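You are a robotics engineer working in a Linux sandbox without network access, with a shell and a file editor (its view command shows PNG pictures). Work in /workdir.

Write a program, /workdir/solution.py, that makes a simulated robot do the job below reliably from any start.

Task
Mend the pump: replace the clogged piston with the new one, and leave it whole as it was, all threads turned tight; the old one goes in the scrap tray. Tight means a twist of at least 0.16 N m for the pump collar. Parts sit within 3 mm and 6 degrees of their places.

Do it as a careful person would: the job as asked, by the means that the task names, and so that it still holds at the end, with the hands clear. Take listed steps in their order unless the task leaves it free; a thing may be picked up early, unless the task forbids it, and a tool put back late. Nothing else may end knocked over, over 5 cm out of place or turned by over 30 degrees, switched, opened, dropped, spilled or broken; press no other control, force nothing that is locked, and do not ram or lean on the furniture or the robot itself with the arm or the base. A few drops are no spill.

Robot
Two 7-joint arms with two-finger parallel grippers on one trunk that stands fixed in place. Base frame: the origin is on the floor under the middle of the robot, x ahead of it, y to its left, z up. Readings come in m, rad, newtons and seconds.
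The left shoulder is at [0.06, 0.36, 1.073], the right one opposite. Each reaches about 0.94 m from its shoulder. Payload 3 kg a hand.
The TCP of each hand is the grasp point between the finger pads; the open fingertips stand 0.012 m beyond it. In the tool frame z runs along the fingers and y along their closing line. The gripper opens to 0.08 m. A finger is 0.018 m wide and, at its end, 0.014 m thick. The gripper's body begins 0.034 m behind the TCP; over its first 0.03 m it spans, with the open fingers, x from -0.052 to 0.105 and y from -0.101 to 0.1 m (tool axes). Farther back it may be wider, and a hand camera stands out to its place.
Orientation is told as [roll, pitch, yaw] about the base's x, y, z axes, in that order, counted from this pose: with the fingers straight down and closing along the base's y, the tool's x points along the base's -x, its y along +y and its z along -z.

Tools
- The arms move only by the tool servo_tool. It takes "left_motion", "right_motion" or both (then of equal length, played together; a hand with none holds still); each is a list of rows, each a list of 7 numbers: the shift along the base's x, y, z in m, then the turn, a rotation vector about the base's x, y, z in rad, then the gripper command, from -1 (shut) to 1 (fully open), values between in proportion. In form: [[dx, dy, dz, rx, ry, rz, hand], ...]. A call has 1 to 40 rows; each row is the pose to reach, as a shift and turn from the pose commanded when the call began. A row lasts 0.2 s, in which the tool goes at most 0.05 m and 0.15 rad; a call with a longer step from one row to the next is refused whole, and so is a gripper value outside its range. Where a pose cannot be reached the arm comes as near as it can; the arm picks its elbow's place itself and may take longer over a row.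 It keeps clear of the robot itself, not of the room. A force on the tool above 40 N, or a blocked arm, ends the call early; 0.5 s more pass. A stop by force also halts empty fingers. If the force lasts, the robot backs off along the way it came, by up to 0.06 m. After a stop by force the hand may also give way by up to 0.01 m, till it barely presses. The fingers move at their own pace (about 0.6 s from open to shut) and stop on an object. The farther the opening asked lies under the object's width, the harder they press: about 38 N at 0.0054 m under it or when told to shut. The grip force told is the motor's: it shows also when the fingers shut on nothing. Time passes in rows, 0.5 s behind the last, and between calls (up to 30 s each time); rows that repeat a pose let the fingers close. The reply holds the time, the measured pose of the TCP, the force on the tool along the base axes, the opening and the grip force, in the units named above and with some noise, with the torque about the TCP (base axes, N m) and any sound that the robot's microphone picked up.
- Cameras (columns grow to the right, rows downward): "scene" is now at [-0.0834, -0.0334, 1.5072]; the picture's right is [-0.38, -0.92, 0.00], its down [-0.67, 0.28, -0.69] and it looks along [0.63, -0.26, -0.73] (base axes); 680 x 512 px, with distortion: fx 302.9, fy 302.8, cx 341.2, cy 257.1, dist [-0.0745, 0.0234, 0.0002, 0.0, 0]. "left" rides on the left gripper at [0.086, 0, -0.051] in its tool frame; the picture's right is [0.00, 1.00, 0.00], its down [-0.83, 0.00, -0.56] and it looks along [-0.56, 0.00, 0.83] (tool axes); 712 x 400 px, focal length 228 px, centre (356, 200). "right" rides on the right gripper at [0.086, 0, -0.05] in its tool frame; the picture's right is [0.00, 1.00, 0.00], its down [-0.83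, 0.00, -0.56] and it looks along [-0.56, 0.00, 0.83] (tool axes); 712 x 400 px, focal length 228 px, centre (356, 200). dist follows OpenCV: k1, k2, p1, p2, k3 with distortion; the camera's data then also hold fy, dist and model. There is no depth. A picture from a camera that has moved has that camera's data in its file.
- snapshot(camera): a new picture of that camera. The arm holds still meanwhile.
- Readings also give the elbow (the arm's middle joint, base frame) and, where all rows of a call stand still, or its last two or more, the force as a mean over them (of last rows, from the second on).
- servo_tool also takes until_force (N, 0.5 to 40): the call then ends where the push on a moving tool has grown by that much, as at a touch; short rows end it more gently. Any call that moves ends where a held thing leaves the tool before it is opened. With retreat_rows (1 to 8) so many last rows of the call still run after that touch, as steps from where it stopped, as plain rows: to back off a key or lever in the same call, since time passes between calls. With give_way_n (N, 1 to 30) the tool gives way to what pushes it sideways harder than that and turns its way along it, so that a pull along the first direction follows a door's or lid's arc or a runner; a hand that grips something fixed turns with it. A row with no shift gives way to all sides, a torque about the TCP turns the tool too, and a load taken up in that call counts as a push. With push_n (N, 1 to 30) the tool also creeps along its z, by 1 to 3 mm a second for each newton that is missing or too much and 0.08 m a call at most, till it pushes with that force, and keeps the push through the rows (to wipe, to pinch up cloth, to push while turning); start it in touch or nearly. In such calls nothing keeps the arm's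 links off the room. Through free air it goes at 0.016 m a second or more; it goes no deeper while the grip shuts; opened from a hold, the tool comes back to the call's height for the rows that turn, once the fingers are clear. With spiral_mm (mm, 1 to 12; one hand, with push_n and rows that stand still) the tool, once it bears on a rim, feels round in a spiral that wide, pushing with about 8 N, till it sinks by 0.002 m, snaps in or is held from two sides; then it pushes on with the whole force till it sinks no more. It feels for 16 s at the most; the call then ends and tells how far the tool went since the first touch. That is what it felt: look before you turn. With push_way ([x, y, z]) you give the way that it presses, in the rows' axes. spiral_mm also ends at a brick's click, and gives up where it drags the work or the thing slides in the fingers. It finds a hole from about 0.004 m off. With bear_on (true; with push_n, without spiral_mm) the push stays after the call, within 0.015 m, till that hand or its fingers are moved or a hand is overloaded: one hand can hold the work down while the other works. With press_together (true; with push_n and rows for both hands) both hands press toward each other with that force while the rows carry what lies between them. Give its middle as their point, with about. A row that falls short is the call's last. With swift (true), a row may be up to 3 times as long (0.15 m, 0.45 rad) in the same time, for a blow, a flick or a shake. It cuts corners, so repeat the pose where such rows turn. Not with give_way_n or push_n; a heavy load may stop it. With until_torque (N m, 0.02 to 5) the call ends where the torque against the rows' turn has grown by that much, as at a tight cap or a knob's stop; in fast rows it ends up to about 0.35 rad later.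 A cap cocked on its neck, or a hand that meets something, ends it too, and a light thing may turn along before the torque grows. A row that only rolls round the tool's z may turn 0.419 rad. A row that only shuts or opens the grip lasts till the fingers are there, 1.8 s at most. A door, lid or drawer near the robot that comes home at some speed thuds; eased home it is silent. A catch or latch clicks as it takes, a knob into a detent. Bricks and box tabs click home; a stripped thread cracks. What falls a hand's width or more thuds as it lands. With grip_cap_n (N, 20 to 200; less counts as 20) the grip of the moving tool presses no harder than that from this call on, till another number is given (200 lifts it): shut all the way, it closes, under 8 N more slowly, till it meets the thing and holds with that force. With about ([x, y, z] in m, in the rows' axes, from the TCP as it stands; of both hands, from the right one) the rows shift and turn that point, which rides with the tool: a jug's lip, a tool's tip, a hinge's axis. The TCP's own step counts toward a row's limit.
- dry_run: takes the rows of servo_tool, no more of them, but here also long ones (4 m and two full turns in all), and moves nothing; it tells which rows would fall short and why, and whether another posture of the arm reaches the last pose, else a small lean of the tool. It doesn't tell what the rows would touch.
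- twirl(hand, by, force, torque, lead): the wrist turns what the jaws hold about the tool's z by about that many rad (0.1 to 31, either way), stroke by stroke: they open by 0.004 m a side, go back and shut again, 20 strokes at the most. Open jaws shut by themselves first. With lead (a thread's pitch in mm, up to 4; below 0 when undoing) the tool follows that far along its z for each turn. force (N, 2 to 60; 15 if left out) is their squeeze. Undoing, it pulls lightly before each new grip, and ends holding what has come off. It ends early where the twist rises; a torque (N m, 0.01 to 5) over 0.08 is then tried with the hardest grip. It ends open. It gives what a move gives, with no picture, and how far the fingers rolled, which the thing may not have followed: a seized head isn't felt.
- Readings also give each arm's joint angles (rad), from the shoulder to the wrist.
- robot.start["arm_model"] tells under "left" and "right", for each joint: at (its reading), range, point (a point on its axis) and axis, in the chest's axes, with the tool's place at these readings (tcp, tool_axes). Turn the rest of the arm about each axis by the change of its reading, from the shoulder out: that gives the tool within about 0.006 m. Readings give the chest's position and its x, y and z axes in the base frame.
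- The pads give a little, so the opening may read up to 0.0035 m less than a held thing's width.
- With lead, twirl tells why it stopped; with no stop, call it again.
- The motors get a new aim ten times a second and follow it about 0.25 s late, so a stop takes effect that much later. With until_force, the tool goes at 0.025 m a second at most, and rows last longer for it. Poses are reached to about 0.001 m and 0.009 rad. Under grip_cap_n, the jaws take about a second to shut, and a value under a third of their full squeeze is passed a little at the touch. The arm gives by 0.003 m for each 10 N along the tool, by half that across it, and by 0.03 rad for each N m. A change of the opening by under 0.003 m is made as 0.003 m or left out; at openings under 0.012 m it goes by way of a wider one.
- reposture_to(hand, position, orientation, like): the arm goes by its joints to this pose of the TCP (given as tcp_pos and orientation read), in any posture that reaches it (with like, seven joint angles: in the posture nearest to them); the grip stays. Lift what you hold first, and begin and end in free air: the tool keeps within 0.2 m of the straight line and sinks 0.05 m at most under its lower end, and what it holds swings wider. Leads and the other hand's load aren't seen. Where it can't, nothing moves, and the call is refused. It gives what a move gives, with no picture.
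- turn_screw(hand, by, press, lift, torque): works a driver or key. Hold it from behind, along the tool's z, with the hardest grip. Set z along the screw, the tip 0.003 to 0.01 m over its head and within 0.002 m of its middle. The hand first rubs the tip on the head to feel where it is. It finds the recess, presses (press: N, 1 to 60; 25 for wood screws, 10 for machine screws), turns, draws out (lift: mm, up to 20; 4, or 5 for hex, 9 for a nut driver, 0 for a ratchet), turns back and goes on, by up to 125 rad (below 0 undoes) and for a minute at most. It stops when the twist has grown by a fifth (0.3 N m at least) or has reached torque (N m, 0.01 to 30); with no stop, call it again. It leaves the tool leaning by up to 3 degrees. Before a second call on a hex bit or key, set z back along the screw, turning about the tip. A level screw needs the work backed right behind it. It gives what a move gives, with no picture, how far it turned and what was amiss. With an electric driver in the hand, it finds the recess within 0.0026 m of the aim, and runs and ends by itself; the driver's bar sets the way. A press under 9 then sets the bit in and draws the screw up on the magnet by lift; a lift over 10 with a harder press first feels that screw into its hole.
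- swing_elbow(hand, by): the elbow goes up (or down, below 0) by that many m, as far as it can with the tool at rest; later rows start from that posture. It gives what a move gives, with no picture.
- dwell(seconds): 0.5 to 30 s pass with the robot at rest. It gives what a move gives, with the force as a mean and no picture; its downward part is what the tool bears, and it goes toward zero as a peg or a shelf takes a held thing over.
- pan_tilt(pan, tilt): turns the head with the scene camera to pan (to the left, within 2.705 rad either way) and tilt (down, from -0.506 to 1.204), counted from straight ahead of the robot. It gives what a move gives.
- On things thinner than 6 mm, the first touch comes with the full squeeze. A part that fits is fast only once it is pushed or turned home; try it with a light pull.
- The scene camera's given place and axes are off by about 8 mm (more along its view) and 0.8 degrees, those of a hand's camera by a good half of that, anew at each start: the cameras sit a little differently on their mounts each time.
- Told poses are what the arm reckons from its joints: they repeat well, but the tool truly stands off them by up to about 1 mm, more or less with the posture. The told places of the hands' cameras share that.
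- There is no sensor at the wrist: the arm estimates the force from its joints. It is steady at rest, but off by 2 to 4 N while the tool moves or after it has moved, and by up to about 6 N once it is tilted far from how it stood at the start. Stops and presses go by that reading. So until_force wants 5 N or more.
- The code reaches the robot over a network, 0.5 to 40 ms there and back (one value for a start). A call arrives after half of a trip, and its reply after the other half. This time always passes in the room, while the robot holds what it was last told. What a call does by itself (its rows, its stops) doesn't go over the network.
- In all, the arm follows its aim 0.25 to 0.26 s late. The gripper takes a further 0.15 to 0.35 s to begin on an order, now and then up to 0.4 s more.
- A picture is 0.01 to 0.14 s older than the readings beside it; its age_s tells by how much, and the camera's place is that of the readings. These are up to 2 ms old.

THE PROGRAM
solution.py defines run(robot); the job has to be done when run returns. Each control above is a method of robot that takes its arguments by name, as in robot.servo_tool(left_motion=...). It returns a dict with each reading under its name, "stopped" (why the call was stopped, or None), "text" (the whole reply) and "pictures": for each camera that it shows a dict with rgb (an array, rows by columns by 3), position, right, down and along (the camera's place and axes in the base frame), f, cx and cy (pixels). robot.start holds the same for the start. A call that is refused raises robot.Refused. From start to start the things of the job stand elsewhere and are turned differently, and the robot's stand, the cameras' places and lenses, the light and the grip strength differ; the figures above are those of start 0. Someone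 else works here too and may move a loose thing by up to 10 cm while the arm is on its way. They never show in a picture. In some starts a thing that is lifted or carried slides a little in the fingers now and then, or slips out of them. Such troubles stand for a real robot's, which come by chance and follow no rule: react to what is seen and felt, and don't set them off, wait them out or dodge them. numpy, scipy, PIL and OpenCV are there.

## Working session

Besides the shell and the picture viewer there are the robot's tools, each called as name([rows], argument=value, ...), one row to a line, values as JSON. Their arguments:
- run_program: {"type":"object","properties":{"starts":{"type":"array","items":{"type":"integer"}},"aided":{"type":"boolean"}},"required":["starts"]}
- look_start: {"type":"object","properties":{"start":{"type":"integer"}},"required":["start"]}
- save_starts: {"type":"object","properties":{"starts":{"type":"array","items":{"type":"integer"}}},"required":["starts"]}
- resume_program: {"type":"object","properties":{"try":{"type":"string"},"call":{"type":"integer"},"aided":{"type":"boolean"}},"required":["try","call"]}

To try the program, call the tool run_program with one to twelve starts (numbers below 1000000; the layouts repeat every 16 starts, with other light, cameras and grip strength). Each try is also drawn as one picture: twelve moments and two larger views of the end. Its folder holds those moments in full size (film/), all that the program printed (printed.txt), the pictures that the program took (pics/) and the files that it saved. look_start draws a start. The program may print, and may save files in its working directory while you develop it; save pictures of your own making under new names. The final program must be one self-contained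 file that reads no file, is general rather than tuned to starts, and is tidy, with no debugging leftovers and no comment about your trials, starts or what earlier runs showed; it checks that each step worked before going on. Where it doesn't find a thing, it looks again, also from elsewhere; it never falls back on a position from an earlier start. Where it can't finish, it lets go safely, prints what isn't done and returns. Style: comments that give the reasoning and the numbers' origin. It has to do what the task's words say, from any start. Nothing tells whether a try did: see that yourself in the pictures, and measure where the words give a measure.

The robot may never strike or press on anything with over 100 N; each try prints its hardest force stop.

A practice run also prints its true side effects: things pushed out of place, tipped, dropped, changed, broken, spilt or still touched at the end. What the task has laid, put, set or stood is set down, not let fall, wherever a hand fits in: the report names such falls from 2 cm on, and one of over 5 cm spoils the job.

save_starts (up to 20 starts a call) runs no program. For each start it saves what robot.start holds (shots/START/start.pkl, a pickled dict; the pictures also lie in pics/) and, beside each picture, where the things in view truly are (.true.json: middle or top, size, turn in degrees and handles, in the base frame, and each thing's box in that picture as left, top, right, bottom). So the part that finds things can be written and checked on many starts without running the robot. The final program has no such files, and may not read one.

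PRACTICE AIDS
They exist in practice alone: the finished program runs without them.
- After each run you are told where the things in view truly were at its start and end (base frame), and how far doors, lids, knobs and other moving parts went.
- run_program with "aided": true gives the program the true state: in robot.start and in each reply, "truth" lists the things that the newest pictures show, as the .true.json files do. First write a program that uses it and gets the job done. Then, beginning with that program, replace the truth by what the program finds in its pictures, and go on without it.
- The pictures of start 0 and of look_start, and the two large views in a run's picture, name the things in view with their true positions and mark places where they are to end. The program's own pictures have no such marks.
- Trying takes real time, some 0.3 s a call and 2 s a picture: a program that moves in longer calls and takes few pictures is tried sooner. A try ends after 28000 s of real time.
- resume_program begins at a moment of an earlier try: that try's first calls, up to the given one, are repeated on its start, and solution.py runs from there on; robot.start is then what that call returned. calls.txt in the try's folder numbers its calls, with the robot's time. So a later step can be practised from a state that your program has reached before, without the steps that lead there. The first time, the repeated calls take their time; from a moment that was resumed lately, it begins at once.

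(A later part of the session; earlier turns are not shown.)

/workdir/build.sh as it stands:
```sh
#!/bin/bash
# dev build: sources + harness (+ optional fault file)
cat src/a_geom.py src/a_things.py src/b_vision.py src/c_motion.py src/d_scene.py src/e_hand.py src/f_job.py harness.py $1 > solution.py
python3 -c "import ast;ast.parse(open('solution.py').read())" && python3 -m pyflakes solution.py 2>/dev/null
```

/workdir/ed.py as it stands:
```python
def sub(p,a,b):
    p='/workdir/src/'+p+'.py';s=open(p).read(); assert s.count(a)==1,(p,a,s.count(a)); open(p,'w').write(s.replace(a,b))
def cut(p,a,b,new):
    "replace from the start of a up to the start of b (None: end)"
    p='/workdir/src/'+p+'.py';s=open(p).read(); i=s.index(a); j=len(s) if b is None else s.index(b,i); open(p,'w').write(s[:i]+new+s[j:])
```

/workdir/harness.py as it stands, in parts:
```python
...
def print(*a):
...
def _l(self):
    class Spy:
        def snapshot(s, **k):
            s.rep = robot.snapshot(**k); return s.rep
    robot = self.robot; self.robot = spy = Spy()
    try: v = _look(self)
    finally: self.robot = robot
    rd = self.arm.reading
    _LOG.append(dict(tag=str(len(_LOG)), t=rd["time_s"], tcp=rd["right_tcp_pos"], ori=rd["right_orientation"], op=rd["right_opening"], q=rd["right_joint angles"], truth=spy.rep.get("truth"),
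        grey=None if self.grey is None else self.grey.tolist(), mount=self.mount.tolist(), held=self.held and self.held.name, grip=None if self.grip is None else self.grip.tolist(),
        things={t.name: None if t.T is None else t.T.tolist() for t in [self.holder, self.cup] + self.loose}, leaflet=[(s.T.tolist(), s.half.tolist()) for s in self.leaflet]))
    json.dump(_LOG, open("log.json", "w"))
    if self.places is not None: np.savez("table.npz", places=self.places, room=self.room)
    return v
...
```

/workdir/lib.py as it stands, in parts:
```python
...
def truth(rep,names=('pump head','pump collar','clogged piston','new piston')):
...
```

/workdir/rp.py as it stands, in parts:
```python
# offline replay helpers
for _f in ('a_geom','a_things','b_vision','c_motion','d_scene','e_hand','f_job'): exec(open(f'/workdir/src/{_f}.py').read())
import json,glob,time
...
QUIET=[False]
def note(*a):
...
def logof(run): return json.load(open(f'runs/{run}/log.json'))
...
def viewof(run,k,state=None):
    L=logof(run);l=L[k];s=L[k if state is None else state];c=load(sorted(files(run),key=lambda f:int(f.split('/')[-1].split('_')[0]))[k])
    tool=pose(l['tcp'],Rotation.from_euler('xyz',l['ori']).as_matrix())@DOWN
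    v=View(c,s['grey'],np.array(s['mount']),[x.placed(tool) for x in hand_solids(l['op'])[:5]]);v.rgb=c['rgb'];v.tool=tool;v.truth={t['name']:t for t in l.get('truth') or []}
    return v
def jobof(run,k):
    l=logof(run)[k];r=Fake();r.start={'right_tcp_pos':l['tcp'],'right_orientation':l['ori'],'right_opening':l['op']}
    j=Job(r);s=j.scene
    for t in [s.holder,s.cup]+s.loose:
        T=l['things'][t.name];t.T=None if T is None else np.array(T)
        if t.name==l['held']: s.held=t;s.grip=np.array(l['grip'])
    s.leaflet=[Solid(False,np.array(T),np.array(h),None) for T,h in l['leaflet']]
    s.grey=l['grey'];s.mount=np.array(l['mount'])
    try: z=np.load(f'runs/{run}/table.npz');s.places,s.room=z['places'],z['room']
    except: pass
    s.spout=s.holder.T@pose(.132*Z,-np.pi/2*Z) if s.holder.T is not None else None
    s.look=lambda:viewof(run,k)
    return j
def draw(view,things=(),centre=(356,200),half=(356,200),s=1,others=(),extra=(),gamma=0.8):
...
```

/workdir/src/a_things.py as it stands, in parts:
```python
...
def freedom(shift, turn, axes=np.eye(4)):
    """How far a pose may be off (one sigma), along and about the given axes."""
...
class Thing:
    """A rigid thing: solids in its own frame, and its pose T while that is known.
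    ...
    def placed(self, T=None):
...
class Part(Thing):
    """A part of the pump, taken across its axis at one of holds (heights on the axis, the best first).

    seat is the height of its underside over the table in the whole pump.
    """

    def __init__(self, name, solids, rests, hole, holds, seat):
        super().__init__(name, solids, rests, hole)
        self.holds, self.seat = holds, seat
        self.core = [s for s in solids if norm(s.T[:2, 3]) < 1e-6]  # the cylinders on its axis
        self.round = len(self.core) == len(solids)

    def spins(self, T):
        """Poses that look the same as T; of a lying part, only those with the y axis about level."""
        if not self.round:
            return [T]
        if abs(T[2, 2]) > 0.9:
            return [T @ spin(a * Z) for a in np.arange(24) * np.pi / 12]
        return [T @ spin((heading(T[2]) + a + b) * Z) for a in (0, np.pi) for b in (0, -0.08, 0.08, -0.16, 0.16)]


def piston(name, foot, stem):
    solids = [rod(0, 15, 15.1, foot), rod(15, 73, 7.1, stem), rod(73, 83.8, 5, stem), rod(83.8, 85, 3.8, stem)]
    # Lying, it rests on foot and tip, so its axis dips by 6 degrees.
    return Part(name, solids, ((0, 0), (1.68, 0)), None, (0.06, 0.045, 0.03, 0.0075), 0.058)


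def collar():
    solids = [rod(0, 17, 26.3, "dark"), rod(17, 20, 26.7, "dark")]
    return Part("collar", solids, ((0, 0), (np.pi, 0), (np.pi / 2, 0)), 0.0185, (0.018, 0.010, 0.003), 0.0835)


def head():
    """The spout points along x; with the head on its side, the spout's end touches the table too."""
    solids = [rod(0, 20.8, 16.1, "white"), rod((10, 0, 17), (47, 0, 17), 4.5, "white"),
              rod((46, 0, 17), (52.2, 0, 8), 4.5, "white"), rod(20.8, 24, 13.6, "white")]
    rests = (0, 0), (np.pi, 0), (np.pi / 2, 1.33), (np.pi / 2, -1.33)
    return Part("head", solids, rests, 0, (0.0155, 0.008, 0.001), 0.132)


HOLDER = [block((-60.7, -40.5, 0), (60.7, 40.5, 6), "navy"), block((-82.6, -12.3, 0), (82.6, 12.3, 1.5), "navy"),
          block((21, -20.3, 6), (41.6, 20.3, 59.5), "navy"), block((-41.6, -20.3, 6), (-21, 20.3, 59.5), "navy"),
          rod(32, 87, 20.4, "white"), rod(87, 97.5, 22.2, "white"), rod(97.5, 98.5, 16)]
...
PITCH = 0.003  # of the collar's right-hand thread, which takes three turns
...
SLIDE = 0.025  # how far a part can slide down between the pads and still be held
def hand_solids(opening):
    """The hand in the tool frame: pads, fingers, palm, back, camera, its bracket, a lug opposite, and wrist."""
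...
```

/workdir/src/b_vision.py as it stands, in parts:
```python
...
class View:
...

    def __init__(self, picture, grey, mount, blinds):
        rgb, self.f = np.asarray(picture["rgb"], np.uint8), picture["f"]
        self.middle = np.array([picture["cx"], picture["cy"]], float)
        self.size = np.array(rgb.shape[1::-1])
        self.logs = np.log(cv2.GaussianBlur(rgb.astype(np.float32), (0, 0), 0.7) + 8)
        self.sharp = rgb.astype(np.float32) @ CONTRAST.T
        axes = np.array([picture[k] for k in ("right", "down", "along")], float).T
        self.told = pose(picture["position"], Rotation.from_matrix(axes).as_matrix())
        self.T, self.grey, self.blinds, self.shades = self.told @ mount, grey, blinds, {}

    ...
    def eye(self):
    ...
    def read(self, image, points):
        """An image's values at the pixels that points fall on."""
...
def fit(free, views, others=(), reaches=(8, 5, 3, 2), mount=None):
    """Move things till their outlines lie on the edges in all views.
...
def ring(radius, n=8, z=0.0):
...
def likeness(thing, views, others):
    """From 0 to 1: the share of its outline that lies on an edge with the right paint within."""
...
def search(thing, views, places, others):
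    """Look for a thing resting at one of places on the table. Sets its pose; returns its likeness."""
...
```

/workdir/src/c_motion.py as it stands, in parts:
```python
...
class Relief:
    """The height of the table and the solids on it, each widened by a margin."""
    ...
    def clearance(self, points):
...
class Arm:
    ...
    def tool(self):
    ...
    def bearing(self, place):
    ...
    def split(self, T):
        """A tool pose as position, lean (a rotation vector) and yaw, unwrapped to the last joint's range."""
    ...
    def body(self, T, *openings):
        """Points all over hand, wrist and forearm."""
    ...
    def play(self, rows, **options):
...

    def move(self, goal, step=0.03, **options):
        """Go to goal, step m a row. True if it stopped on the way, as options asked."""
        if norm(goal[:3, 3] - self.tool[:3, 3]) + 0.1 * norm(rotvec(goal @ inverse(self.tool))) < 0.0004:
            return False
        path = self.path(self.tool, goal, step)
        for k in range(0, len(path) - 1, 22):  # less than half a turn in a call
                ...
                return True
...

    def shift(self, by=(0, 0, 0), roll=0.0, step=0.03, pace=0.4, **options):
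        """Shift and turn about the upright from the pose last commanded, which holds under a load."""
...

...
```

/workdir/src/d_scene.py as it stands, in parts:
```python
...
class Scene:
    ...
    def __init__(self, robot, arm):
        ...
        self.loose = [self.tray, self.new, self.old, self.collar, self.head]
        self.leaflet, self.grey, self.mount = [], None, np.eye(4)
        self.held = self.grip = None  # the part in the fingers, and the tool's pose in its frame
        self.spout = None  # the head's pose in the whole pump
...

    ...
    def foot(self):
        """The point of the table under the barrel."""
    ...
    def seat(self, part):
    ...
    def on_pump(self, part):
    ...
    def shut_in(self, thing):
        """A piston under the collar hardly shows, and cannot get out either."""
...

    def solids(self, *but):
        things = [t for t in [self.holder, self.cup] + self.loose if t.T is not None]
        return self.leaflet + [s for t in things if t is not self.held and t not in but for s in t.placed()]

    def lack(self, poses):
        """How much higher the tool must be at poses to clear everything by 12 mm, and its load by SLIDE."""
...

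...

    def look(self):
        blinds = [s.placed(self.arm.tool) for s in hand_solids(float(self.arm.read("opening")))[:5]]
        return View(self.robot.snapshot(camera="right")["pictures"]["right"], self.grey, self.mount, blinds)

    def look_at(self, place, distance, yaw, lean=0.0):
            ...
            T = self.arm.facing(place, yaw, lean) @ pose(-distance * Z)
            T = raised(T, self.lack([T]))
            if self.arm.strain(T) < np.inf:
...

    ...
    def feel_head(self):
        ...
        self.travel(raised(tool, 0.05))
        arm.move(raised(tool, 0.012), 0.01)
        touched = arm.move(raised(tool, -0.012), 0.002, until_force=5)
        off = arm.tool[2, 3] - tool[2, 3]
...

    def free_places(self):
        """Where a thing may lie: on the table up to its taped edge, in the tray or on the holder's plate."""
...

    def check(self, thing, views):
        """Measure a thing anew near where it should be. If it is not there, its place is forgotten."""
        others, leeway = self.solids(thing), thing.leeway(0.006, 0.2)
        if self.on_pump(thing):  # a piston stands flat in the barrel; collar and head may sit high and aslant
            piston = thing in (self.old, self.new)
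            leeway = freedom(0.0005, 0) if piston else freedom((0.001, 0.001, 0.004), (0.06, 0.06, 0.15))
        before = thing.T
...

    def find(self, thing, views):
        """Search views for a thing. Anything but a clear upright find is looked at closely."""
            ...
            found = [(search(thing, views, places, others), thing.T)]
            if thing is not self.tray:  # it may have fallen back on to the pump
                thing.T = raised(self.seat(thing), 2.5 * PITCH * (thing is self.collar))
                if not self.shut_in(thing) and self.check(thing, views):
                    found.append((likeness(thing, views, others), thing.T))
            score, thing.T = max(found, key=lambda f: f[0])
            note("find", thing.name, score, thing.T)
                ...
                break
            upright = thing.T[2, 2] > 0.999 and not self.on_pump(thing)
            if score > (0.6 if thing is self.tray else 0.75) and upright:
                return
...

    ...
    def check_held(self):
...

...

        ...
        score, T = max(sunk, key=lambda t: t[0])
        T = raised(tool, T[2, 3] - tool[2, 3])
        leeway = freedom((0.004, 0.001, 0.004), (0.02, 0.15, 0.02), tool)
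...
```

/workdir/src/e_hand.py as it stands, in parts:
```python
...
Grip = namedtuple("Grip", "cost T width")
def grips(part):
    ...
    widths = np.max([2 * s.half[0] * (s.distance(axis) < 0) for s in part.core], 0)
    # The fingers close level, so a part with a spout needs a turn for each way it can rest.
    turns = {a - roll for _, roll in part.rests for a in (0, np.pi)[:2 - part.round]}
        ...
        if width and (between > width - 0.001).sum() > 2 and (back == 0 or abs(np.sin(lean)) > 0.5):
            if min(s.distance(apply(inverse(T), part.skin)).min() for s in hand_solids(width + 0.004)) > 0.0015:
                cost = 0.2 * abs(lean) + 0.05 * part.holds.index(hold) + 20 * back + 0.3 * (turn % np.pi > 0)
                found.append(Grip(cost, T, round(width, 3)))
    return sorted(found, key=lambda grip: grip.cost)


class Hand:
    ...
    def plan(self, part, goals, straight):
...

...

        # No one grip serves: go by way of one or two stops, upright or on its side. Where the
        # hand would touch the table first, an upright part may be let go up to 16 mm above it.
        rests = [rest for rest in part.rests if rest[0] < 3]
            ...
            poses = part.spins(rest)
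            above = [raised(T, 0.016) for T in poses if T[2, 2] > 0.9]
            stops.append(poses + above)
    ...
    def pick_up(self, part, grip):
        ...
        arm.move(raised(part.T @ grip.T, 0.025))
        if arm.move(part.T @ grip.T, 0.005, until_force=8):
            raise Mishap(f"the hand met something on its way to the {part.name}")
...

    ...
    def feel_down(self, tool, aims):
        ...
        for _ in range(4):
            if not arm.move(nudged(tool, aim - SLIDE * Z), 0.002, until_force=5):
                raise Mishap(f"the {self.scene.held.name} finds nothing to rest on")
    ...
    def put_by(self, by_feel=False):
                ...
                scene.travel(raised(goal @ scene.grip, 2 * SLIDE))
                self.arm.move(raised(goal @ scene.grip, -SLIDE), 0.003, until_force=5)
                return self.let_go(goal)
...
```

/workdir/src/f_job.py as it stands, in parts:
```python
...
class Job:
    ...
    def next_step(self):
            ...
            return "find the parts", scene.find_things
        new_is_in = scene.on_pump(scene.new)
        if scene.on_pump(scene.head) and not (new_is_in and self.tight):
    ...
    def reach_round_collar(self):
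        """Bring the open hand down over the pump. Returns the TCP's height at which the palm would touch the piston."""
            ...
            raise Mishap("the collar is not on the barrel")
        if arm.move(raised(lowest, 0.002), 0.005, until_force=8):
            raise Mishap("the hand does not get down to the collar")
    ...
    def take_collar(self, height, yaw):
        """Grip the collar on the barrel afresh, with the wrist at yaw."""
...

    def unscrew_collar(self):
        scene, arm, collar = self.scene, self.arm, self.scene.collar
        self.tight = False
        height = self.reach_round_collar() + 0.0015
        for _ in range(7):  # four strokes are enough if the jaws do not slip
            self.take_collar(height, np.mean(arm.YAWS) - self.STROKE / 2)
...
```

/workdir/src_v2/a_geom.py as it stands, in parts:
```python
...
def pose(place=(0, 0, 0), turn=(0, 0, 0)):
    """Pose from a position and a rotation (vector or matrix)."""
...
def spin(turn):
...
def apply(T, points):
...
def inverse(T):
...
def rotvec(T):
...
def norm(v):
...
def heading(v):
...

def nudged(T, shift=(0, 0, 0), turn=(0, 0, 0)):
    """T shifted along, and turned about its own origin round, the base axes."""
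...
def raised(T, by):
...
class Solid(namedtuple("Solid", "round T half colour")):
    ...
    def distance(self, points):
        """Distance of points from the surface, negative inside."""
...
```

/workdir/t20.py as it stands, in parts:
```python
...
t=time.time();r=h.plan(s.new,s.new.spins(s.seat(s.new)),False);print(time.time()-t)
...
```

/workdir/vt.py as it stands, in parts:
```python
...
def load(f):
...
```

View /workdir/runs/023_start38/film.png

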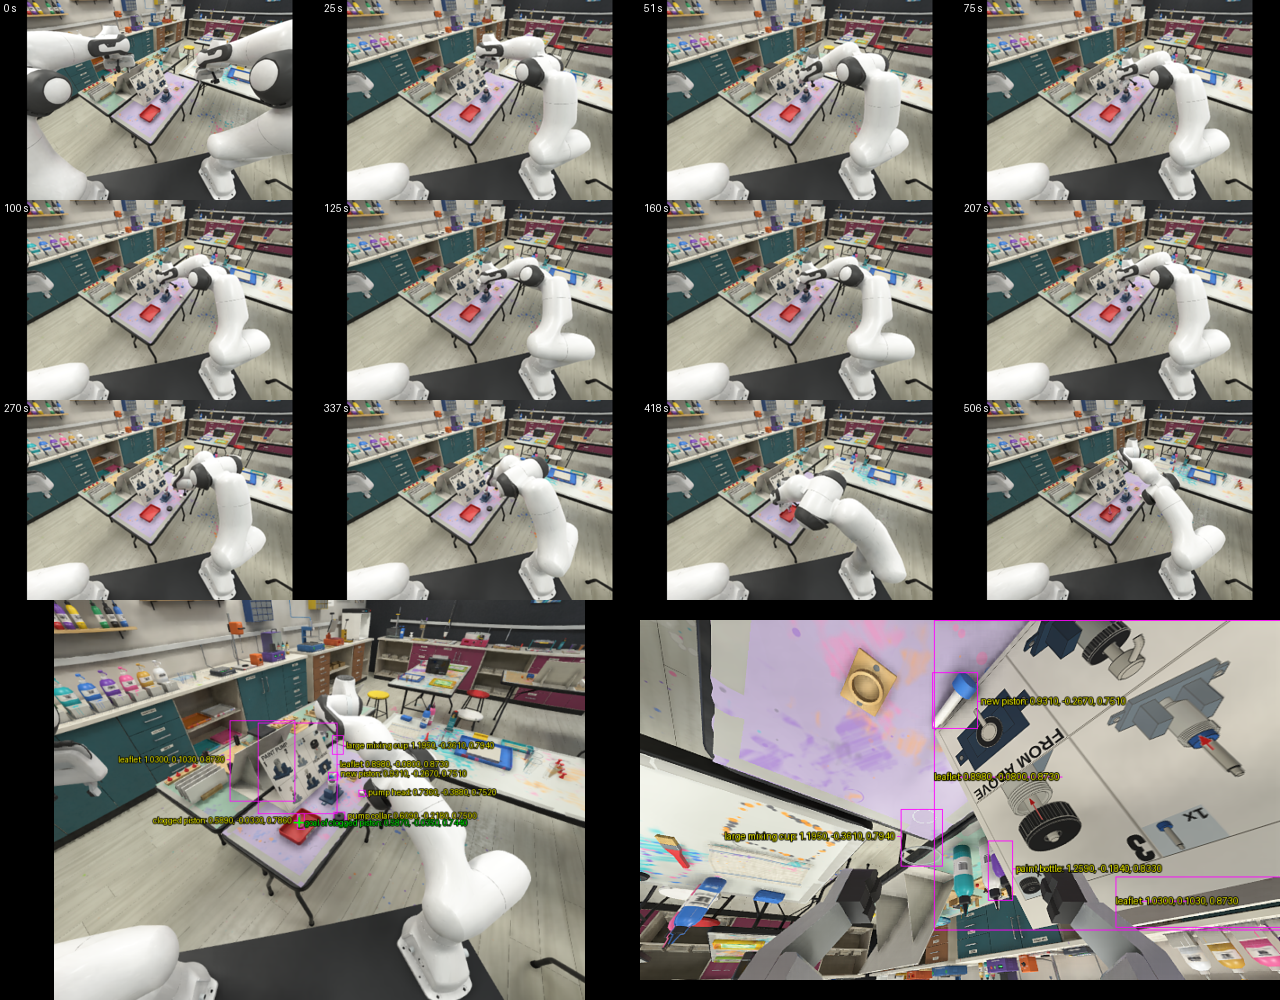

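```bash
cd /workdir; for s in 32 35; do echo == $s; grep -n -B4 -A5 'but: stopped' runs/023_start$s/notes.txt | cut -c1-200; done; echo == 44; grep -B7 -A8 'but:' runs/023_start44/notes.txt | cut -c1-170;  echo == 38; grep 'clogged' runs/023_start38/notes.txt | grep check | cut -c1-130 | head -14
```

```text
== 32
52- 254.1 p24 check collar 0.86 <740.7 -337.5 738.7 lean 0.1 to 18 x 45.0> moved [-0.06  0.11 -0.41]
53- 260.3 p24 plan cost 0.00 0.06 [array([ 0.75, -0.21,  0.85,  0.  ,  0.  ,  0.  ,  0.53])]
54- 264.7 p25 held collar 0.85 1.17 free 0.84 [-0.11 -0.93 -0.95] [ 0.08 -0.4  -0.01]
55- 271.7 p25 > stopped in row 17 (right hand): the force on the tool passed its limit at 40 N (the readings are from after the stop); the commanded pose is now the m
56: 275.6 p25 ##   but: stopped in row 17 (right hand): the force on the tool passed its limit at 40 N (the readings are from after the stop); the commanded pose is now the measured one
57- 275.6 p25 ## get clear
58- 277.3 p25 plan cost 0.01 0.06 [array([ 0.74, -0.34,  0.76,  0.  ,  0.  ,  0.  ,  0.79])]
59- 289.0 p26 check collar 0.86 <740.7 -337.5 738.9 lean 0.1 to 36 x 45.0> moved [ 0.15 -1.16 -1.1 ]
60- 308.8 p30 check scrap tray 0.75 <489.8 -212.2 740.6 lean 0.3 to -139 x -0.1> moved [-0.24 -0.84 -0.18]
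61- 308.8 p30 check new piston 0.93 <750.6 -212.1 798.0 lean 0.0 to 0 x 30.1> moved [ 0.05 -0.38  0.11]
== 35
65- 297.7 p29 check collar 0.64 <768.1 -209.1 738.4 lean 0.1 to 66 x 75.6> moved [-0.64  0.84 -1.  ]
66- 304.1 p29 plan cost 0.00 0.05 [array([ 0.7 , -0.11,  0.85,  0.  ,  0.  ,  0.  ,  0.79])]
67- 308.5 p30 held collar 0.77 1.31 free 0.84 [ 0.18 -0.98 -1.63] [-0.86  0.52  0.01]
68- 315.4 p30 > stopped in row 18 (right hand): the force on the tool passed its limit at 40 N (the readings are from after the stop); the commanded pose is now the m
69: 319.4 p30 ##   but: stopped in row 18 (right hand): the force on the tool passed its limit at 40 N (the readings are from after the stop); the commanded pose is now the measured one
70- 319.4 p30 ## get clear
71- 321.1 p30 plan cost 0.01 0.05 [array([ 0.69, -0.24,  0.76,  0.  ,  0.  ,  0.  ,  0.79])]
72- 332.4 p31 check collar 0.87 <692.6 -235.6 739.1 lean 0.1 to 25 x 45.0> moved [ 1.7   0.19 -0.93]
73- 351.9 p35 check scrap tray 0.83 <440.6 -111.6 740.1 lean 0.7 to -135 x 0.1> moved [ 0.41  0.08 -0.13]
74- 351.9 p35 check new piston 0.90 <701.3 -110.9 798.0 lean 0.0 to 0 x 45.1> moved [-0.08  0.38  0.14]
== 44
 229.0 p20 lowered clogged piston [-0.05  0.35  0.06] [0. 0.]
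 231.9 p21 check clogged piston 0.72 <440.4 -8.3 744.5 lean 0.1 to -93 x 60.3> moved [0.07 0.11 0.04]
 231.9 p21 ## put the new piston in
 231.9 p21 plan cost 0.40 0.01 [array([ 0.81, -0.06,  0.8 ,  0.08, -0.29,  0.  ,  3.4 ]), array([ 0.7 , -0.01,  0.86, -0.29, -0.08,  0.  ,  1.84])]
 240.7 p22 check new piston 0.85 <810.8 -56.5 740.1 lean 0.1 to 74 x -165.2> moved [-0.91 -0.88  0.04]
 246.8 p22 plan cost 0.11 0.01 [array([ 0.7 , -0.01,  0.86, -0.29, -0.08,  0.  ,  1.84])]
 253.3 p23 held new piston 0.70 4.77 free 0.78 [-0.46 -0.77  0.86] [-0.49 -3.08 -0.05]
 253.3 p23 ##   but: the new piston sits badly in the fingers
 253.3 p23 ## get clear
 256.1 p23 plan cost 0.09 0.01 [array([ 0.5 , -0.12,  0.8 , -0.26,  0.15,  0.  ,  1.05])]
 267.0 p24 check new piston 0.89 <497.6 -117.3 740.2 lean 0.2 to -67 x 60.0> moved [1.57 2.25 0.09]
 287.8 p28 check scrap tray 0.85 <440.2 -10.5 740.6 lean 0.3 to 163 x 0.3> moved [-0.17 -2.03  0.13]
 287.8 p28 check new piston 0.90 <496.7 -118.9 740.0 lean 0.1 to -47 x 60.3> moved [-0.88 -1.65 -0.24]
 287.8 p28 check clogged piston 0.83 <439.3 -9.4 744.4 lean 0.1 to -84 x 60.4> moved [-1.18 -1.13 -0.11]
 287.8 p28 check collar 0.94 <691.8 -133.6 739.0 lean 0.1 to 37 x 45.0> moved [ 0.56 -0.27 -0.2 ]
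 287.8 p28 check head 0.91 <587.0 -123.9 739.7 lean 0.0 to -112 x -149.9> moved [ 0.14 -0.73 -0.27]
== 38
 200.8 p16 check clogged piston 0.94 <770.8 -218.6 797.7 lean 0.0 to 0 x 30.0> moved [-0.33 -0.11 -0.28]
 229.0 p20 check clogged piston 0.23 <770.3 -219.1 798.0 lean 0.0 to 0 x -45.0> moved [-0.78 -0.67  0.01]
 246.0 p23 check clogged piston 0.26 <863.0 -398.3 748.7 lean 96.9 to 122 x -58.0> moved [ 1.21 -2.04 -5.45]
 246.0 p23 check clogged piston 0.23 <770.3 -219.1 798.0 lean 0.0 to 0 x -45.0> moved [-0.78 -0.67  0.01]
 265.6 p26 check clogged piston 0.20 <720.7 -345.3 744.1 lean 93.0 to -53 x 128.3> moved [-2.71  2.27 -4.48]
 265.6 p26 check clogged piston 0.23 <770.3 -219.1 798.0 lean 0.0 to 0 x -45.0> moved [-0.78 -0.67  0.01]
 287.1 p29 check clogged piston 0.23 <731.6 -355.2 753.2 lean 102.3 to 44 x -136.1> moved [ 3.33 -3.3  -0.2 ]
 305.9 p33 check clogged piston 0.20 <771.1 -218.5 798.0 lean 0.0 to 0 x -45.0> moved [-0.05 -0.06 -0.01]
 322.7 p36 check clogged piston 0.25 <710.0 -350.1 756.6 lean 102.3 to 11 x -169.9> moved [-4.18 -3.43  1.77]
 322.7 p36 check clogged piston 0.20 <771.1 -218.5 798.0 lean 0.0 to 0 x -45.0> moved [-0.05 -0.06 -0.01]
 341.7 p39 check clogged piston 0.23 <709.9 -350.5 757.8 lean 103.0 to 11 x -169.0> moved [ 0.37 -2.93  1.86]
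 341.7 p39 check clogged piston 0.20 <771.1 -218.5 798.0 lean 0.0 to 0 x -45.0> moved [-0.05 -0.06 -0.01]
 362.9 p42 check clogged piston 0.13 <821.8 -264.1 748.5 lean 80.0 to -132 x -129.6> moved [ 7.39 -6.69 -8.4 ]
 382.2 p46 check clogged piston 0.79 <770.8 -217.8 798.0 lean 0.0 to 0 x -45.0> moved [-0.36  0.69 -0.01]
```

```bash
cd /workdir; cat > t22.py <<'E'
exec(open('rp.py').read());QUIET[0]=True
import re
for s in (32,33,34,35,38,40,41,42,44):
    run=f'023_start{s}';L=logof(run);N=open(f'runs/{run}/notes.txt').read()
    m=re.search(r'p(\d+) *felt axis \[(.*)\]',N);k=int(m[1]);f=np.array(m[2].split(),float)
    j=jobof(run,k);foot=j.scene.foot;b=j.arm.bearing(foot)
    ys=np.array([[-np.sin(b+a),np.cos(b+a)] for a in (0.3-np.pi/2,0.3,0.3+np.pi/2,3.4)])
    felt=np.linalg.lstsq(ys,f,rcond=None)[0]
    tr=[t for l in L[:10] for t in (l['truth'] or []) if t['name']=='pump collar'][0]
    true=np.array(tr.get('middle') or tr.get('top'))[:2]
    out=[]
    for q in list(range(3,11))+[k]:
        v=viewof(run,q,k);c=j.scene.collar;p=Thing('p',HOLDER+[x.placed(pose(c.seat*Z)) for x in c.core],T=j.scene.holder.T.copy())
        fit({p:freedom((.003,.003,0),(0,0,.02))},[v],j.scene.head.placed(j.scene.spout) if q<11 else [],(8,5,3,2));out.append(1000*(p.T[:2,3]-foot[:2]))
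    print(s,'felt',felt,'true',1000*(true-foot[:2]),'views',' '.join(f'{a:.1f},{b:.1f}' for a,b in out))
E
python3 t22.py
```

```text
Traceback (most recent call last):
  File "/workdir/t22.py", line 10, in <module>
    true=np.array(tr.get('middle') or tr.get('top'))[:2]
         ~~~~~~~~~~~~~~~~~~~~~~~~~~~~~~~~~~~~~~~~~~~^^^^
IndexError: too many indices for array: array is 0-dimensional, but 1 were indexed
```

```bash
cd /workdir; python3 -c "
import json;L=json.load(open('runs/023_start32/log.json'));print([t for t in L[5]['truth'] if t['name']=='pump collar'])"
```

```text
[{'name': 'pump collar', 'centre': [0.75, -0.21, 0.834], 'size': [0.054, 0.054, 0.02], 'yaw': 0.0, 'tilt': 0, 'foot_top_z': [0.824, 0.844]}]
```

```bash
cd /workdir; sed -i "s/tr.get('middle') or tr.get('top')/tr['centre']/" t22.py; python3 t22.py
```

```text
32 felt [-0.69  1.74] true [-0.31  1.36] views -0.2,-0.7 0.3,0.2 -0.3,-0.2 0.6,-0.1 -0.1,0.0 -0.2,0.2 0.2,0.1 -0.4,0.2 -0.3,0.2
33 felt [-1.36 -0.71] true [-1.16 -0.24] views 0.0,-0.6 0.5,0.2 -0.2,-0.3 0.5,0.1 0.0,0.1 -0.3,-0.1 0.2,0.3 -0.4,-0.0 -0.4,-0.1
34 felt [-0.04  1.44] true [-0.03  1.63] views -0.4,0.0 0.8,0.3 -0.7,0.5 0.7,0.0 -0.1,-0.1 -0.2,0.4 0.2,-0.0 -0.1,0.2 -0.4,-0.0
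35 felt [-1.04  1.04] true [-0.73  0.82] views -0.1,-0.3 0.3,0.3 -0.0,-0.1 0.5,0.1 -0.2,-0.1 -0.3,0.2 -0.1,0.0 -0.3,0.0 -0.2,0.1
38 felt [-0.79 -0.3 ] true [-0.12 -0.54] views -0.5,0.1 0.7,-0.1 -0.5,0.4 0.7,-0.1 -0.2,0.0 -0.2,0.3 0.3,-0.0 -0.5,-0.1 -0.1,-0.2
40 felt [-0.56  0.15] true [-0.5   0.15] views -0.6,-0.2 -0.0,-0.2 -0.6,-0.1 0.3,0.2 -0.1,-0.0 -0.4,0.2 0.3,0.1 -0.5,-0.3 -0.6,-0.8
41 felt [-1.08 -0.88] true [-0.56 -1.24] views -0.4,-0.2 0.3,0.2 -0.4,-0.0 0.4,0.3 -0.0,-0.1 -0.3,0.2 0.1,0.0 -0.6,0.0 -0.6,-0.3
42 felt [-2.27 -0.19] true [-1.88 -0.27] views -0.0,-0.1 0.8,0.1 -0.7,0.0 0.5,-0.0 -0.1,0.0 -0.3,0.4 0.0,-0.1 -0.6,0.1 -0.3,-0.0
44 felt [-0.85 -0.83] true [-0.57 -1.31] views -0.0,-0.1 0.4,0.4 -0.3,-0.2 0.4,0.6 -0.1,-0.1 -0.1,0.2 0.0,0.1 0.1,-0.2 -0.2,-0.2
```

```bash
cd /workdir; cat > t23.py <<'E'
exec(open('rp.py').read());QUIET[0]=True
import re
names={'collar':'pump collar','new piston':'new piston','clogged piston':'clogged piston'}
for s in (32,33,34,35,38,40,41,42,44):
    run=f'023_start{s}';L=logof(run);N=open(f'runs/{run}/notes.txt').read();out=[]
    for m in re.finditer(r'p(\d+) *check (collar|new piston|clogged piston) (\S+) <(\S+) (\S+) (\S+)',N):
        l=L[int(m[1])];tr=[t for t in l['truth'] or [] if t['name']==names[m[2]]]
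        if tr and float(m[3])>.6 and norm(np.array(l['tcp'])-tr[0]['centre'])<.12:
            d=1000*np.array(tr[0]['centre'][:2])-(float(m[4]),float(m[5]));out.append(f'{m[2][:3]}{"P" if float(m[6])>780 else ""} {d[0]:.1f},{d[1]:.1f}')
    print(s,' | '.join(out))
E
python3 t23.py
```

```text
32 colP -0.3,1.3 | colP -0.2,1.2 | col -0.7,1.6 | cloP -0.2,1.4 | clo -0.3,0.8 | new -1.1,1.1 | newP -0.6,0.8 | col -0.7,1.5 | col -0.7,1.5 | col -0.9,1.5 | colP -0.2,1.1 | colP -0.3,1.3 | colP -0.2,1.4
33 colP -1.2,-0.1 | colP -0.9,-0.2 | col -1.2,-0.4 | cloP -1.0,-0.3 | clo -1.5,-0.7 | new -1.6,-1.2 | newP -0.9,-0.4 | col -1.1,-0.6 | colP -1.0,0.0 | colP -0.7,-0.2 | colP -0.7,-0.1
34 colP 0.1,1.5 | colP 0.4,1.5 | col 0.9,2.2 | cloP 0.2,1.4 | clo 0.8,2.0 | new 0.2,0.9 | newP 0.9,1.3 | col 0.7,2.3 | colP 0.6,1.8 | colP 0.5,1.7 | colP 0.3,1.8
35 colP -0.8,0.7 | colP -0.6,0.5 | col -0.6,0.6 | cloP -0.7,0.9 | clo -0.7,0.4 | new -0.4,0.5 | newP 0.2,1.3 | col -0.1,0.1 | col -0.6,0.6 | col -0.4,0.8 | colP -0.3,1.0 | colP -0.4,0.6 | colP -0.2,0.6
38 colP 0.0,-0.6 | colP 0.0,-0.4 | col 0.0,-0.2 | cloP 0.2,-0.4 | cloP -1.1,-1.3 | cloP -0.9,-1.3 | clo -0.4,-0.4 | new -0.5,-0.4 | new 30.7,-27.6
40 colP -0.4,0.2 | colP 0.0,1.0 | col -0.1,0.9 | cloP -0.4,0.6 | clo -0.1,0.7 | new 0.0,1.3 | newP -0.5,0.4 | col -0.2,0.6 | colP 0.1,0.9 | colP -0.2,1.0 | colP -0.5,0.9
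41 colP -0.6,-1.3 | colP -0.1,-1.2 | col -0.4,-0.8 | cloP -0.6,-0.9 | clo -0.6,-1.3 | new -1.7,-1.8 | newP -1.7,-1.1 | col -0.3,-1.0 | colP -0.3,-1.0 | colP -0.2,-1.0 | colP -0.4,-1.1
42 colP -2.0,-0.3 | colP -1.6,-0.4 | col -1.3,0.6 | cloP -1.6,-0.2 | clo -2.0,0.0 | new -1.4,-0.4 | newP -1.9,-1.0 | col -1.3,0.3 | colP -1.4,-0.3 | colP -1.3,-0.4 | colP -1.7,-0.3
44 colP -0.3,-1.1 | colP -0.4,-0.8 | col -1.3,-0.6 | cloP -0.9,-0.9 | clo -0.4,-1.7 | new -0.8,-0.5 | new -0.6,-0.7 | new -1.2,-0.9 | newP -0.9,-0.8 | col -1.1,-0.4 | colP -0.6,-0.9 | colP -0.7,-0.7 | colP -0.5,-0.9
```

```bash
cd /workdir; cat > t24.py <<'E'
exec(open('rp.py').read())
run='023_start38';L=logof(run);ims=[]
for k in (17,18,19,20,43,44,45,46):
    j=jobof(run,k);v=viewof(run,k);o=j.scene.old;o.T=j.scene.seat(o)
    print(k,v.truth.get('clogged piston',{}).get('centre'),v.truth.get('clogged piston',{}).get('tilt'),round(likeness(o,[v],j.scene.solids(o)),2))
    ims.append(draw(v,[o],j.scene.foot+.11*Z,36,4,j.scene.solids(o)))
cv2.imwrite('v/a.png',np.vstack([np.hstack(ims[:4]),np.hstack(ims[4:])]))
E
python3 t24.py
```

```text
17 [0.771, -0.225, 0.845] 11 0.27
18 [0.771, -0.225, 0.845] 11 0.1
19 [0.771, -0.225, 0.845] 11 0.22
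20 [0.771, -0.225, 0.845] 11 0.16
43 [0.77, -0.219, 0.84] 0 0.0
44 [0.77, -0.219, 0.84] 0 0.68
45 [0.77, -0.219, 0.84] 0 0.8
46 [0.77, -0.219, 0.84] 0 0.79
```

View /workdir/v/a.png

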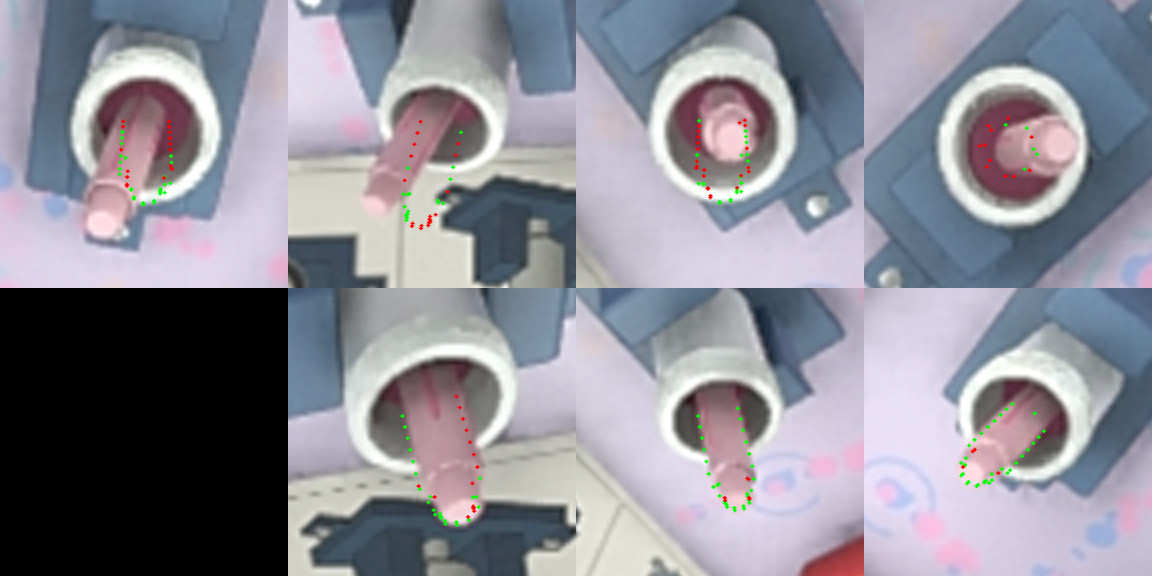

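```bash
cd /workdir; cat > t25.py <<'E'
exec(open('rp.py').read())
for s in (32,42):
    run=f'023_start{s}'
    for k in range(3,14):
        v=viewof(run,k,13);M=inverse(v.tool)@v.told
        print(s,k,'yaw %.2f'%heading(-v.tool[:,0]),1000*M[:3,3],np.degrees(rotvec(M)))
E
python3 t25.py
```

```text
32 3 yaw -0.60 [ 85.32  -0.63 -51.57] [-26.75 -26.86  87.11]
32 4 yaw 0.64 [ 85.72  -0.84 -51.38] [-26.7  -26.78  87.08]
32 5 yaw 1.78 [ 87.09  -0.3  -51.53] [-26.86 -26.78  87.11]
32 6 yaw -3.08 [ 87.38   1.   -51.48] [-26.9  -26.86  87.12]
32 7 yaw -3.07 [ 86.82   0.87 -51.58] [-26.84 -26.78  87.12]
32 8 yaw 1.78 [ 87.21  -0.53 -51.5 ] [-26.89 -26.7   87.13]
32 9 yaw 0.21 [ 85.56  -1.03 -51.37] [-26.73 -26.77  87.11]
32 10 yaw 1.57 [ 87.04  -0.5  -51.63] [-26.81 -26.72  87.19]
32 11 yaw 0.52 [ 86.05  -1.28 -51.67] [-26.71 -26.74  87.12]
32 12 yaw 0.52 [ 86.11  -0.78 -51.57] [-26.71 -26.77  87.16]
32 13 yaw 1.00 [ 86.71  -0.82 -51.48] [-26.78 -26.72  87.2 ]
42 3 yaw -0.69 [ 85.55   0.72 -51.7 ] [-26.79 -26.72  87.  ]
42 4 yaw 0.54 [ 84.87  -0.66 -51.2 ] [-26.89 -26.79  87.03]
42 5 yaw 1.68 [ 86.34  -0.74 -51.77] [-26.8  -26.8   87.02]
42 6 yaw 3.11 [ 87.31  -0.17 -51.16] [-26.8  -26.76  87.  ]
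42 7 yaw 3.10 [ 87.68   0.17 -51.13] [-26.77 -26.88  87.09]
42 8 yaw 1.68 [ 86.37  -1.23 -51.77] [-26.73 -26.86  86.95]
42 9 yaw 0.11 [ 84.86   0.03 -51.3 ] [-26.87 -26.79  87.07]
42 10 yaw 0.79 [ 85.6   -0.56 -51.6 ] [-26.76 -26.79  87.05]
42 11 yaw 0.00 [ 85.11  -0.   -51.56] [-26.86 -26.83  87.02]
42 12 yaw 0.00 [ 85.21  -0.1  -51.76] [-26.85 -26.82  87.01]
42 13 yaw -0.00 [ 85.14   0.16 -51.6 ] [-26.8  -26.79  87.06]
```

```bash
cd /workdir; cat > t25.py <<'E'
exec(open('rp.py').read())
F={32:(-0.69,1.74),33:(-1.36,-.71),34:(-.04,1.44),35:(-1.04,1.04),38:(-.79,-.3),40:(-.56,.15),41:(-1.08,-.88),42:(-2.27,-.19),44:(-.85,-.83)}
for s in F:
    run=f'023_start{s}';A=[];b=[];D=[]
    for k in range(3,20):
        v=viewof(run,k,13);A.append(np.hstack([v.tool[:3,:3],np.eye(3)[:,:2]]));b.append(v.told[:3,3]-v.tool[:3,3])
    A=np.vstack(A);b=np.concatenate(b);x=np.linalg.lstsq(A,b,rcond=None)[0]
    print(s,1000*x,'res',1000*(A@x-b).reshape(-1,3).std(0),'felt',F[s])
E
python3 t25.py; grep -n "def load" -A14 vt.py
```

```text
32 [ 86.27   0.04 -51.64   0.67  -0.83] res [0.2  0.19 0.12] felt (-0.69, 1.74)
33 [ 82.68   0.08 -46.23   0.83   0.46] res [0.14 0.18 0.17] felt (-1.36, -0.71)
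34 [ 86.29   0.13 -51.4   -0.05  -0.84] res [0.17 0.12 0.16] felt (-0.04, 1.44)
35 [ 86.18   0.02 -51.27   0.42  -0.6 ] res [0.14 0.17 0.17] felt (-1.04, 1.04)
38 [ 86.22   0.06 -51.21   0.42   0.64] res [0.16 0.15 0.15] felt (-0.79, -0.3)
40 [ 86.22   0.09 -51.4    0.3   -0.77] res [0.17 0.12 0.17] felt (-0.56, 0.15)
41 [ 86.28  -0.04 -51.46   0.33   1.06] res [0.19 0.2  0.14] felt (-1.08, -0.88)
42 [ 86.26   0.08 -51.66   1.17   0.03] res [0.21 0.11 0.14] felt (-2.27, -0.19)
44 [ 86.12   0.06 -51.52   0.65   0.83] res [0.12 0.16 0.17] felt (-0.85, -0.83)
3:def load(f):
4-    f=f.replace('.png','').replace('.json','')
5-    d=json.load(open(f+'.json'))
6-    for k in ('position','right','down','along'): d[k]=np.array(d[k])
7-    d['rgb']=cv2.imread(f+'.png')[:,:,::-1].copy()
8-    return d
9-def proj(c,P):
10-    P=np.atleast_2d(P)-c['position']
11-    z=P@c['along'];x=P@c['right']/z;y=P@c['down']/z
12-    if 'dist' in c:
13-        k=c['dist'];r2=x*x+y*y;g=1+k[0]*r2+k[1]*r2*r2
14-        x,y=x*g+2*k[2]*x*y+k[3]*(r2+2*x*x),y*g+k[2]*(r2+2*y*y)+2*k[3]*x*y
15-    return np.stack([c['cx']+c['f']*x,c['cy']+c.get('fy',c['f'])*y],1)
16-def ray(c,u,v):
17-    x,y=(u-c['cx'])/c['f'],(v-c['cy'])/c.get('fy',c['f'])
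```

```bash
cd /workdir; cp -r src src_v3; cat > /tmp/e.py <<'E'
from ed import *
# A: felt offset
sub('b_vision','def __init__(self, picture, grey, mount, blinds):','def __init__(self, picture, grey, mount, skew, blinds):')
sub('b_vision','self.told = pose(picture["position"], Rotation','self.told = pose(picture["position"] + skew, Rotation')
sub('d_scene','''        self.leaflet, self.grey, self.mount = [], None, np.eye(4)
''','''        self.leaflet, self.grey = [], None
        self.mount, self.skew = np.eye(4), np.zeros(3)  # what the camera's told place is off: on the hand, in the room
''')
sub('d_scene','self.grey, self.mount, blinds)','self.grey, self.mount, self.skew, blinds)')
sub('d_scene','''    def free_places(self):''','''    def correct(self, skew):
        """Shift all that has been seen, and will be, to where the fingers find it."""
        self.skew, self.spout = skew, nudged(self.spout, skew)
        for thing in self.known():
            thing.T = nudged(thing.T, skew)

    def free_places(self):''')
sub('d_scene','''    def solids(self, *but):
        things = [t for t in [self.holder, self.cup] + self.loose if t.T is not None]
        return self.leaflet + [s for t in things if''','''    def known(self):
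        return [t for t in [self.holder, self.cup] + self.loose if t.T is not None]

    def solids(self, *but):
        return self.leaflet + [s for t in self.known() if''')
sub('f_job','''    def unscrew_collar(self):
        scene, arm, collar = self.scene, self.arm, self.scene.collar
        self.tight = False
        height = self.reach_round_collar() + 0.0015
''','''    def feel_axis(self, height):
        """Grip the tight collar from four sides; each grip draws the hand on to its true axis.

        Pictures and readings disagree by up to 2 mm, which is more than the fits leave.
        """
        pulls = []
        for yaw in np.mean(self.arm.YAWS) + np.array([3, 1, -1, -3]) * np.pi / 4:
            self.take_collar(height, yaw)
            closing_line = self.arm.tool[:3, 1] * (1, 1, 0)
            pulls.append(closing_line * (closing_line @ (self.arm.tool[:3, 3] - self.scene.foot)))
        note("felt axis", 1000 * np.array(pulls)[:, :2].ravel(), 1000 * np.sum(pulls, 0) / 2)
        self.scene.correct(np.sum(pulls, 0) / 2)  # each direction is felt twice

    def unscrew_collar(self):
        scene, arm, collar = self.scene, self.arm, self.scene.collar
        self.tight = False
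        height = self.reach_round_collar() + 0.0015
        if not scene.skew.any():
            self.feel_axis(height)
''')
# B: a part cannot slide up
sub('d_scene','T = raised(tool, T[2, 3] - tool[2, 3])','T = raised(tool, min(T[2, 3] - tool[2, 3], 0))')
# C: low carry
cut('d_scene','    def lack(self, poses):','    def look(self):','''    def lacks(self, poses):
        """How much higher the tool must be at each pose to clear everything by 12 mm, and its load by SLIDE."""
        relief, opening = Relief(self.foot, self.solids(), 0.012), round(float(self.arm.read("opening")), 2)
        clear = [relief.clearance(self.arm.body(T, opening)) - 0.012 for T in poses]
        if self.held:
            load = apply(inverse(self.grip), self.held.skin)
            clear = np.minimum(clear, [relief.clearance(apply(T, load)) - SLIDE for T in poses])
        return -np.array(clear)

    def travel(self, goal):
        """Go to goal: up, across and down.

        A load goes slowly, rises as late and sinks as early as it can, so that it cannot fall or roll far.
        """
        start = self.arm.tool
        path = self.arm.path(start, goal, 0.015)
        own = np.array([T[2, 3] for T in path])
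        need = own + self.lacks(path)
        need[[0, -1]] = np.maximum(need, own)[[0, -1]]
        need = ndimage.maximum_filter1d(need, 3 if self.held else 2 * len(need))
        level = np.minimum(np.maximum.accumulate(need), np.maximum.accumulate(need[::-1])[::-1])
        across = [raised(T, by) for T, by in zip(path, level - own)]
        for leg in across[:1], across if self.held else across[-1:], [goal]:
            self.arm.move(*leg, step=0.016 if self.held else 0.03)

''')
sub('d_scene','T = raised(T, self.lack([T]))','T = raised(T, max(0, *self.lacks([T])))')
cut('c_motion','    def move(self, goal','    def shift(','''    def move(self, *poses, step=0.03, **options):
        """Go through poses, step m a row. True if it stopped on the way, as options asked."""
        path = [self.tool]
        for T in poses:
            if norm(T[:3, 3] - path[-1][:3, 3]) + 0.1 * norm(rotvec(T @ inverse(path[-1]))) > 0.0004:
                path += self.path(path[-1], T, step)[1:]
        for k in range(0, len(path) - 1, 22):  # less than half a turn in a call
            rows = self.rows(path[k], path[k + 1:k + 23])
            if self.play(rows + rows[-1:], **options):
                return True
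        return False

''')
sub('d_scene','arm.move(raised(tool, 0.012), 0.01)','arm.move(raised(tool, 0.012), step=0.01)')
sub('d_scene','-0.012), 0.002, until_force','-0.012), step=0.002, until_force')
sub('e_hand','grip.T, 0.005, until_force','grip.T, step=0.005, until_force')
sub('e_hand','SLIDE * Z), 0.002, until_force','SLIDE * Z), step=0.002, until_force')
sub('e_hand','-SLIDE), 0.003, until_force','-SLIDE), step=0.003, until_force')
sub('f_job','0.002), 0.005, until_force','0.002), step=0.005, until_force')
# D: a piston wedged aslant in the barrel
sub('a_geom','''def nudged(''','''def upright(T):
    """Within 2.5 degrees."""
    return T[2, 2] > 0.999


def nudged(''')
sub('d_scene','''        if self.on_pump(thing):  # a piston stands flat in the barrel; collar and head may sit high and aslant
            piston = thing in (self.old, self.new)
            leeway = freedom(0.0005, 0) if piston else''','''        if self.on_pump(thing):  # an upright piston stands flat in the barrel; all else may sit high and aslant
            flat = thing in (self.old, self.new) and upright(thing.T)
            leeway = freedom(0.0005, 0) if flat else''')
sub('d_scene','''    def find(self, thing, views):''','''    def perches(self, thing):
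        """Poses in which a thing may be on the pump. A piston that falls in can wedge at 11 degrees, at any depth."""
        if thing is self.tray:
            return []
        T = raised(self.seat(thing), 2.5 * PITCH * (thing is self.collar))
        if thing in (self.collar, self.head):
            return [T]
        wedged = [T @ pose(height * Z, turn) for height in (0.005, 0.022) for turn in ring(0.19)]
        return [] if self.on_pump(self.collar) else [T] + wedged

    def find(self, thing, views):''')
sub('d_scene','''            if thing is not self.tray:  # it may have fallen back on to the pump
                thing.T = raised(self.seat(thing), 2.5 * PITCH * (thing is self.collar))
                if not self.shut_in(thing) and self.check(thing, views):
                    found.append((likeness(thing, views, others), thing.T))
''','''            for k, thing.T in enumerate(self.perches(thing)):
                if self.check(thing, views) and not (k and upright(thing.T)):
                    found.append((likeness(thing, views, others), thing.T))
''')
sub('d_scene','''            upright = thing.T[2, 2] > 0.999 and not self.on_pump(thing)
            if score > (0.6 if thing is self.tray else 0.75) and upright:''','''            if score > (0.6 if thing is self.tray else 0.75) and upright(thing.T) and not self.on_pump(thing):''')
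sub('f_job','new_is_in = scene.on_pump(scene.new)','new_is_in = scene.on_pump(scene.new) and upright(scene.new.T)')
# E: end-on grips
sub('a_things','''    """A part of the pump, taken across its axis at one of holds (heights on the axis, the best first).

    seat is the height of its underside over the table in the whole pump.
    """

    def __init__(self, name, solids, rests, hole, holds, seat):
        super().__init__(name, solids, rests, hole)
        self.holds, self.seat = holds, seat''','''    """A part of the pump, taken across its axis at one of holds (heights on the axis, the best first).

    On its side it can also be taken by two faces: faces is their distance, and how far from the axis the TCP
    is then. seat is the height of its underside over the table in the whole pump.
    """

    def __init__(self, name, solids, rests, hole, holds, faces, seat):
        super().__init__(name, solids, rests, hole)
        self.holds, self.faces, self.seat = holds, faces, seat''')
sub('a_things','(0.06, 0.045, 0.03, 0.0075), 0.058)','(0.06, 0.045, 0.03, 0.0075), (0.015, 0.0215), 0.058)')
sub('a_things','(0.018, 0.010, 0.003), 0.0835)','(0.018, 0.010, 0.003), (0.02, 0.02), 0.0835)')
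sub('a_things','(0.0155, 0.008, 0.001), 0.132)','(0.0155, 0.008, 0.001), (0.024, 0.008), 0.132)')
sub('e_hand','''    return sorted(found, key=lambda grip: grip.cost)''','''    # By its faces, for where a finger has no room beside it.
    thickness, out = part.faces
    for turn, side in product(np.arange(-21, 21) * 0.15, (-1, 1)):
        T = pose(thickness / 2 * Z, turn * Z) @ pose(out * X, -np.pi / 2 * Y) @ spin(side * np.pi / 2 * Z)
        if abs(turn) < (1.3 if part.round else 4) and fits(T, thickness):
            found.append(Grip(1, T, thickness))
    return sorted(found, key=lambda grip: grip.cost)''')
sub('e_hand','''            if min(s.distance(apply(inverse(T), part.skin)).min() for s in hand_solids(width + 0.004)) > 0.0015:
''','''            if fits(T, width):
''')
sub('e_hand','''    # The fingers close level, so''','''
    def fits(T, width):
        return min(s.distance(apply(inverse(T), part.skin)).min() for s in hand_solids(width + 0.004)) > 0.0015

    # The fingers close level, so''')
sub('e_hand','hand would touch the table first, an upright part may be let go up to 16 mm above it.','hand would touch the table first, the part may be let go up to 16 mm above it.')
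sub('e_hand','for T in poses if T[2, 2] > 0.9]','for T in poses]')
E
python3 /tmp/e.py; sed -i "s/np.array(s\['mount'\]),\[/np.array(s['mount']),np.array(l.get('skew',[0,0,0.])),[/; s/s.grey=l\['grey'\];/s.skew=np.array(l.get('skew',[0,0,0.]));s.grey=l['grey'];/" rp.py; sed -i 's/mount=self.mount.tolist(),/mount=self.mount.tolist(), skew=self.skew.tolist(),/' harness.py; ./build.sh; cat t20.py
```

```text
exec(open('rp.py').read())
j=jobof('019_start25',-1);s=j.scene;h=j.hand
t=time.time();r=h.plan(s.new,s.new.spins(s.seat(s.new)),False);print(time.time()-t)
j=jobof('019_start23',24);s=j.scene;h=j.hand
print({p.name:len(g) for p,g in h.grips.items()})
for part in (s.collar,s.head):
    T0=part.T
    for rest in part.rests[1:3]:
        part.T=part.resting(np.r_[T0[:2,3],s.foot[2]],0.5,rest);t=time.time()
        print(part.name,rest)
        try: r=h.plan(part,part.spins(raised(s.seat(part),.009)),True);print('  ok',r[2] and _fmt(r[2][0]),time.time()-t)
        except Stuck as e: print('  ',e)
    part.T=T0
```

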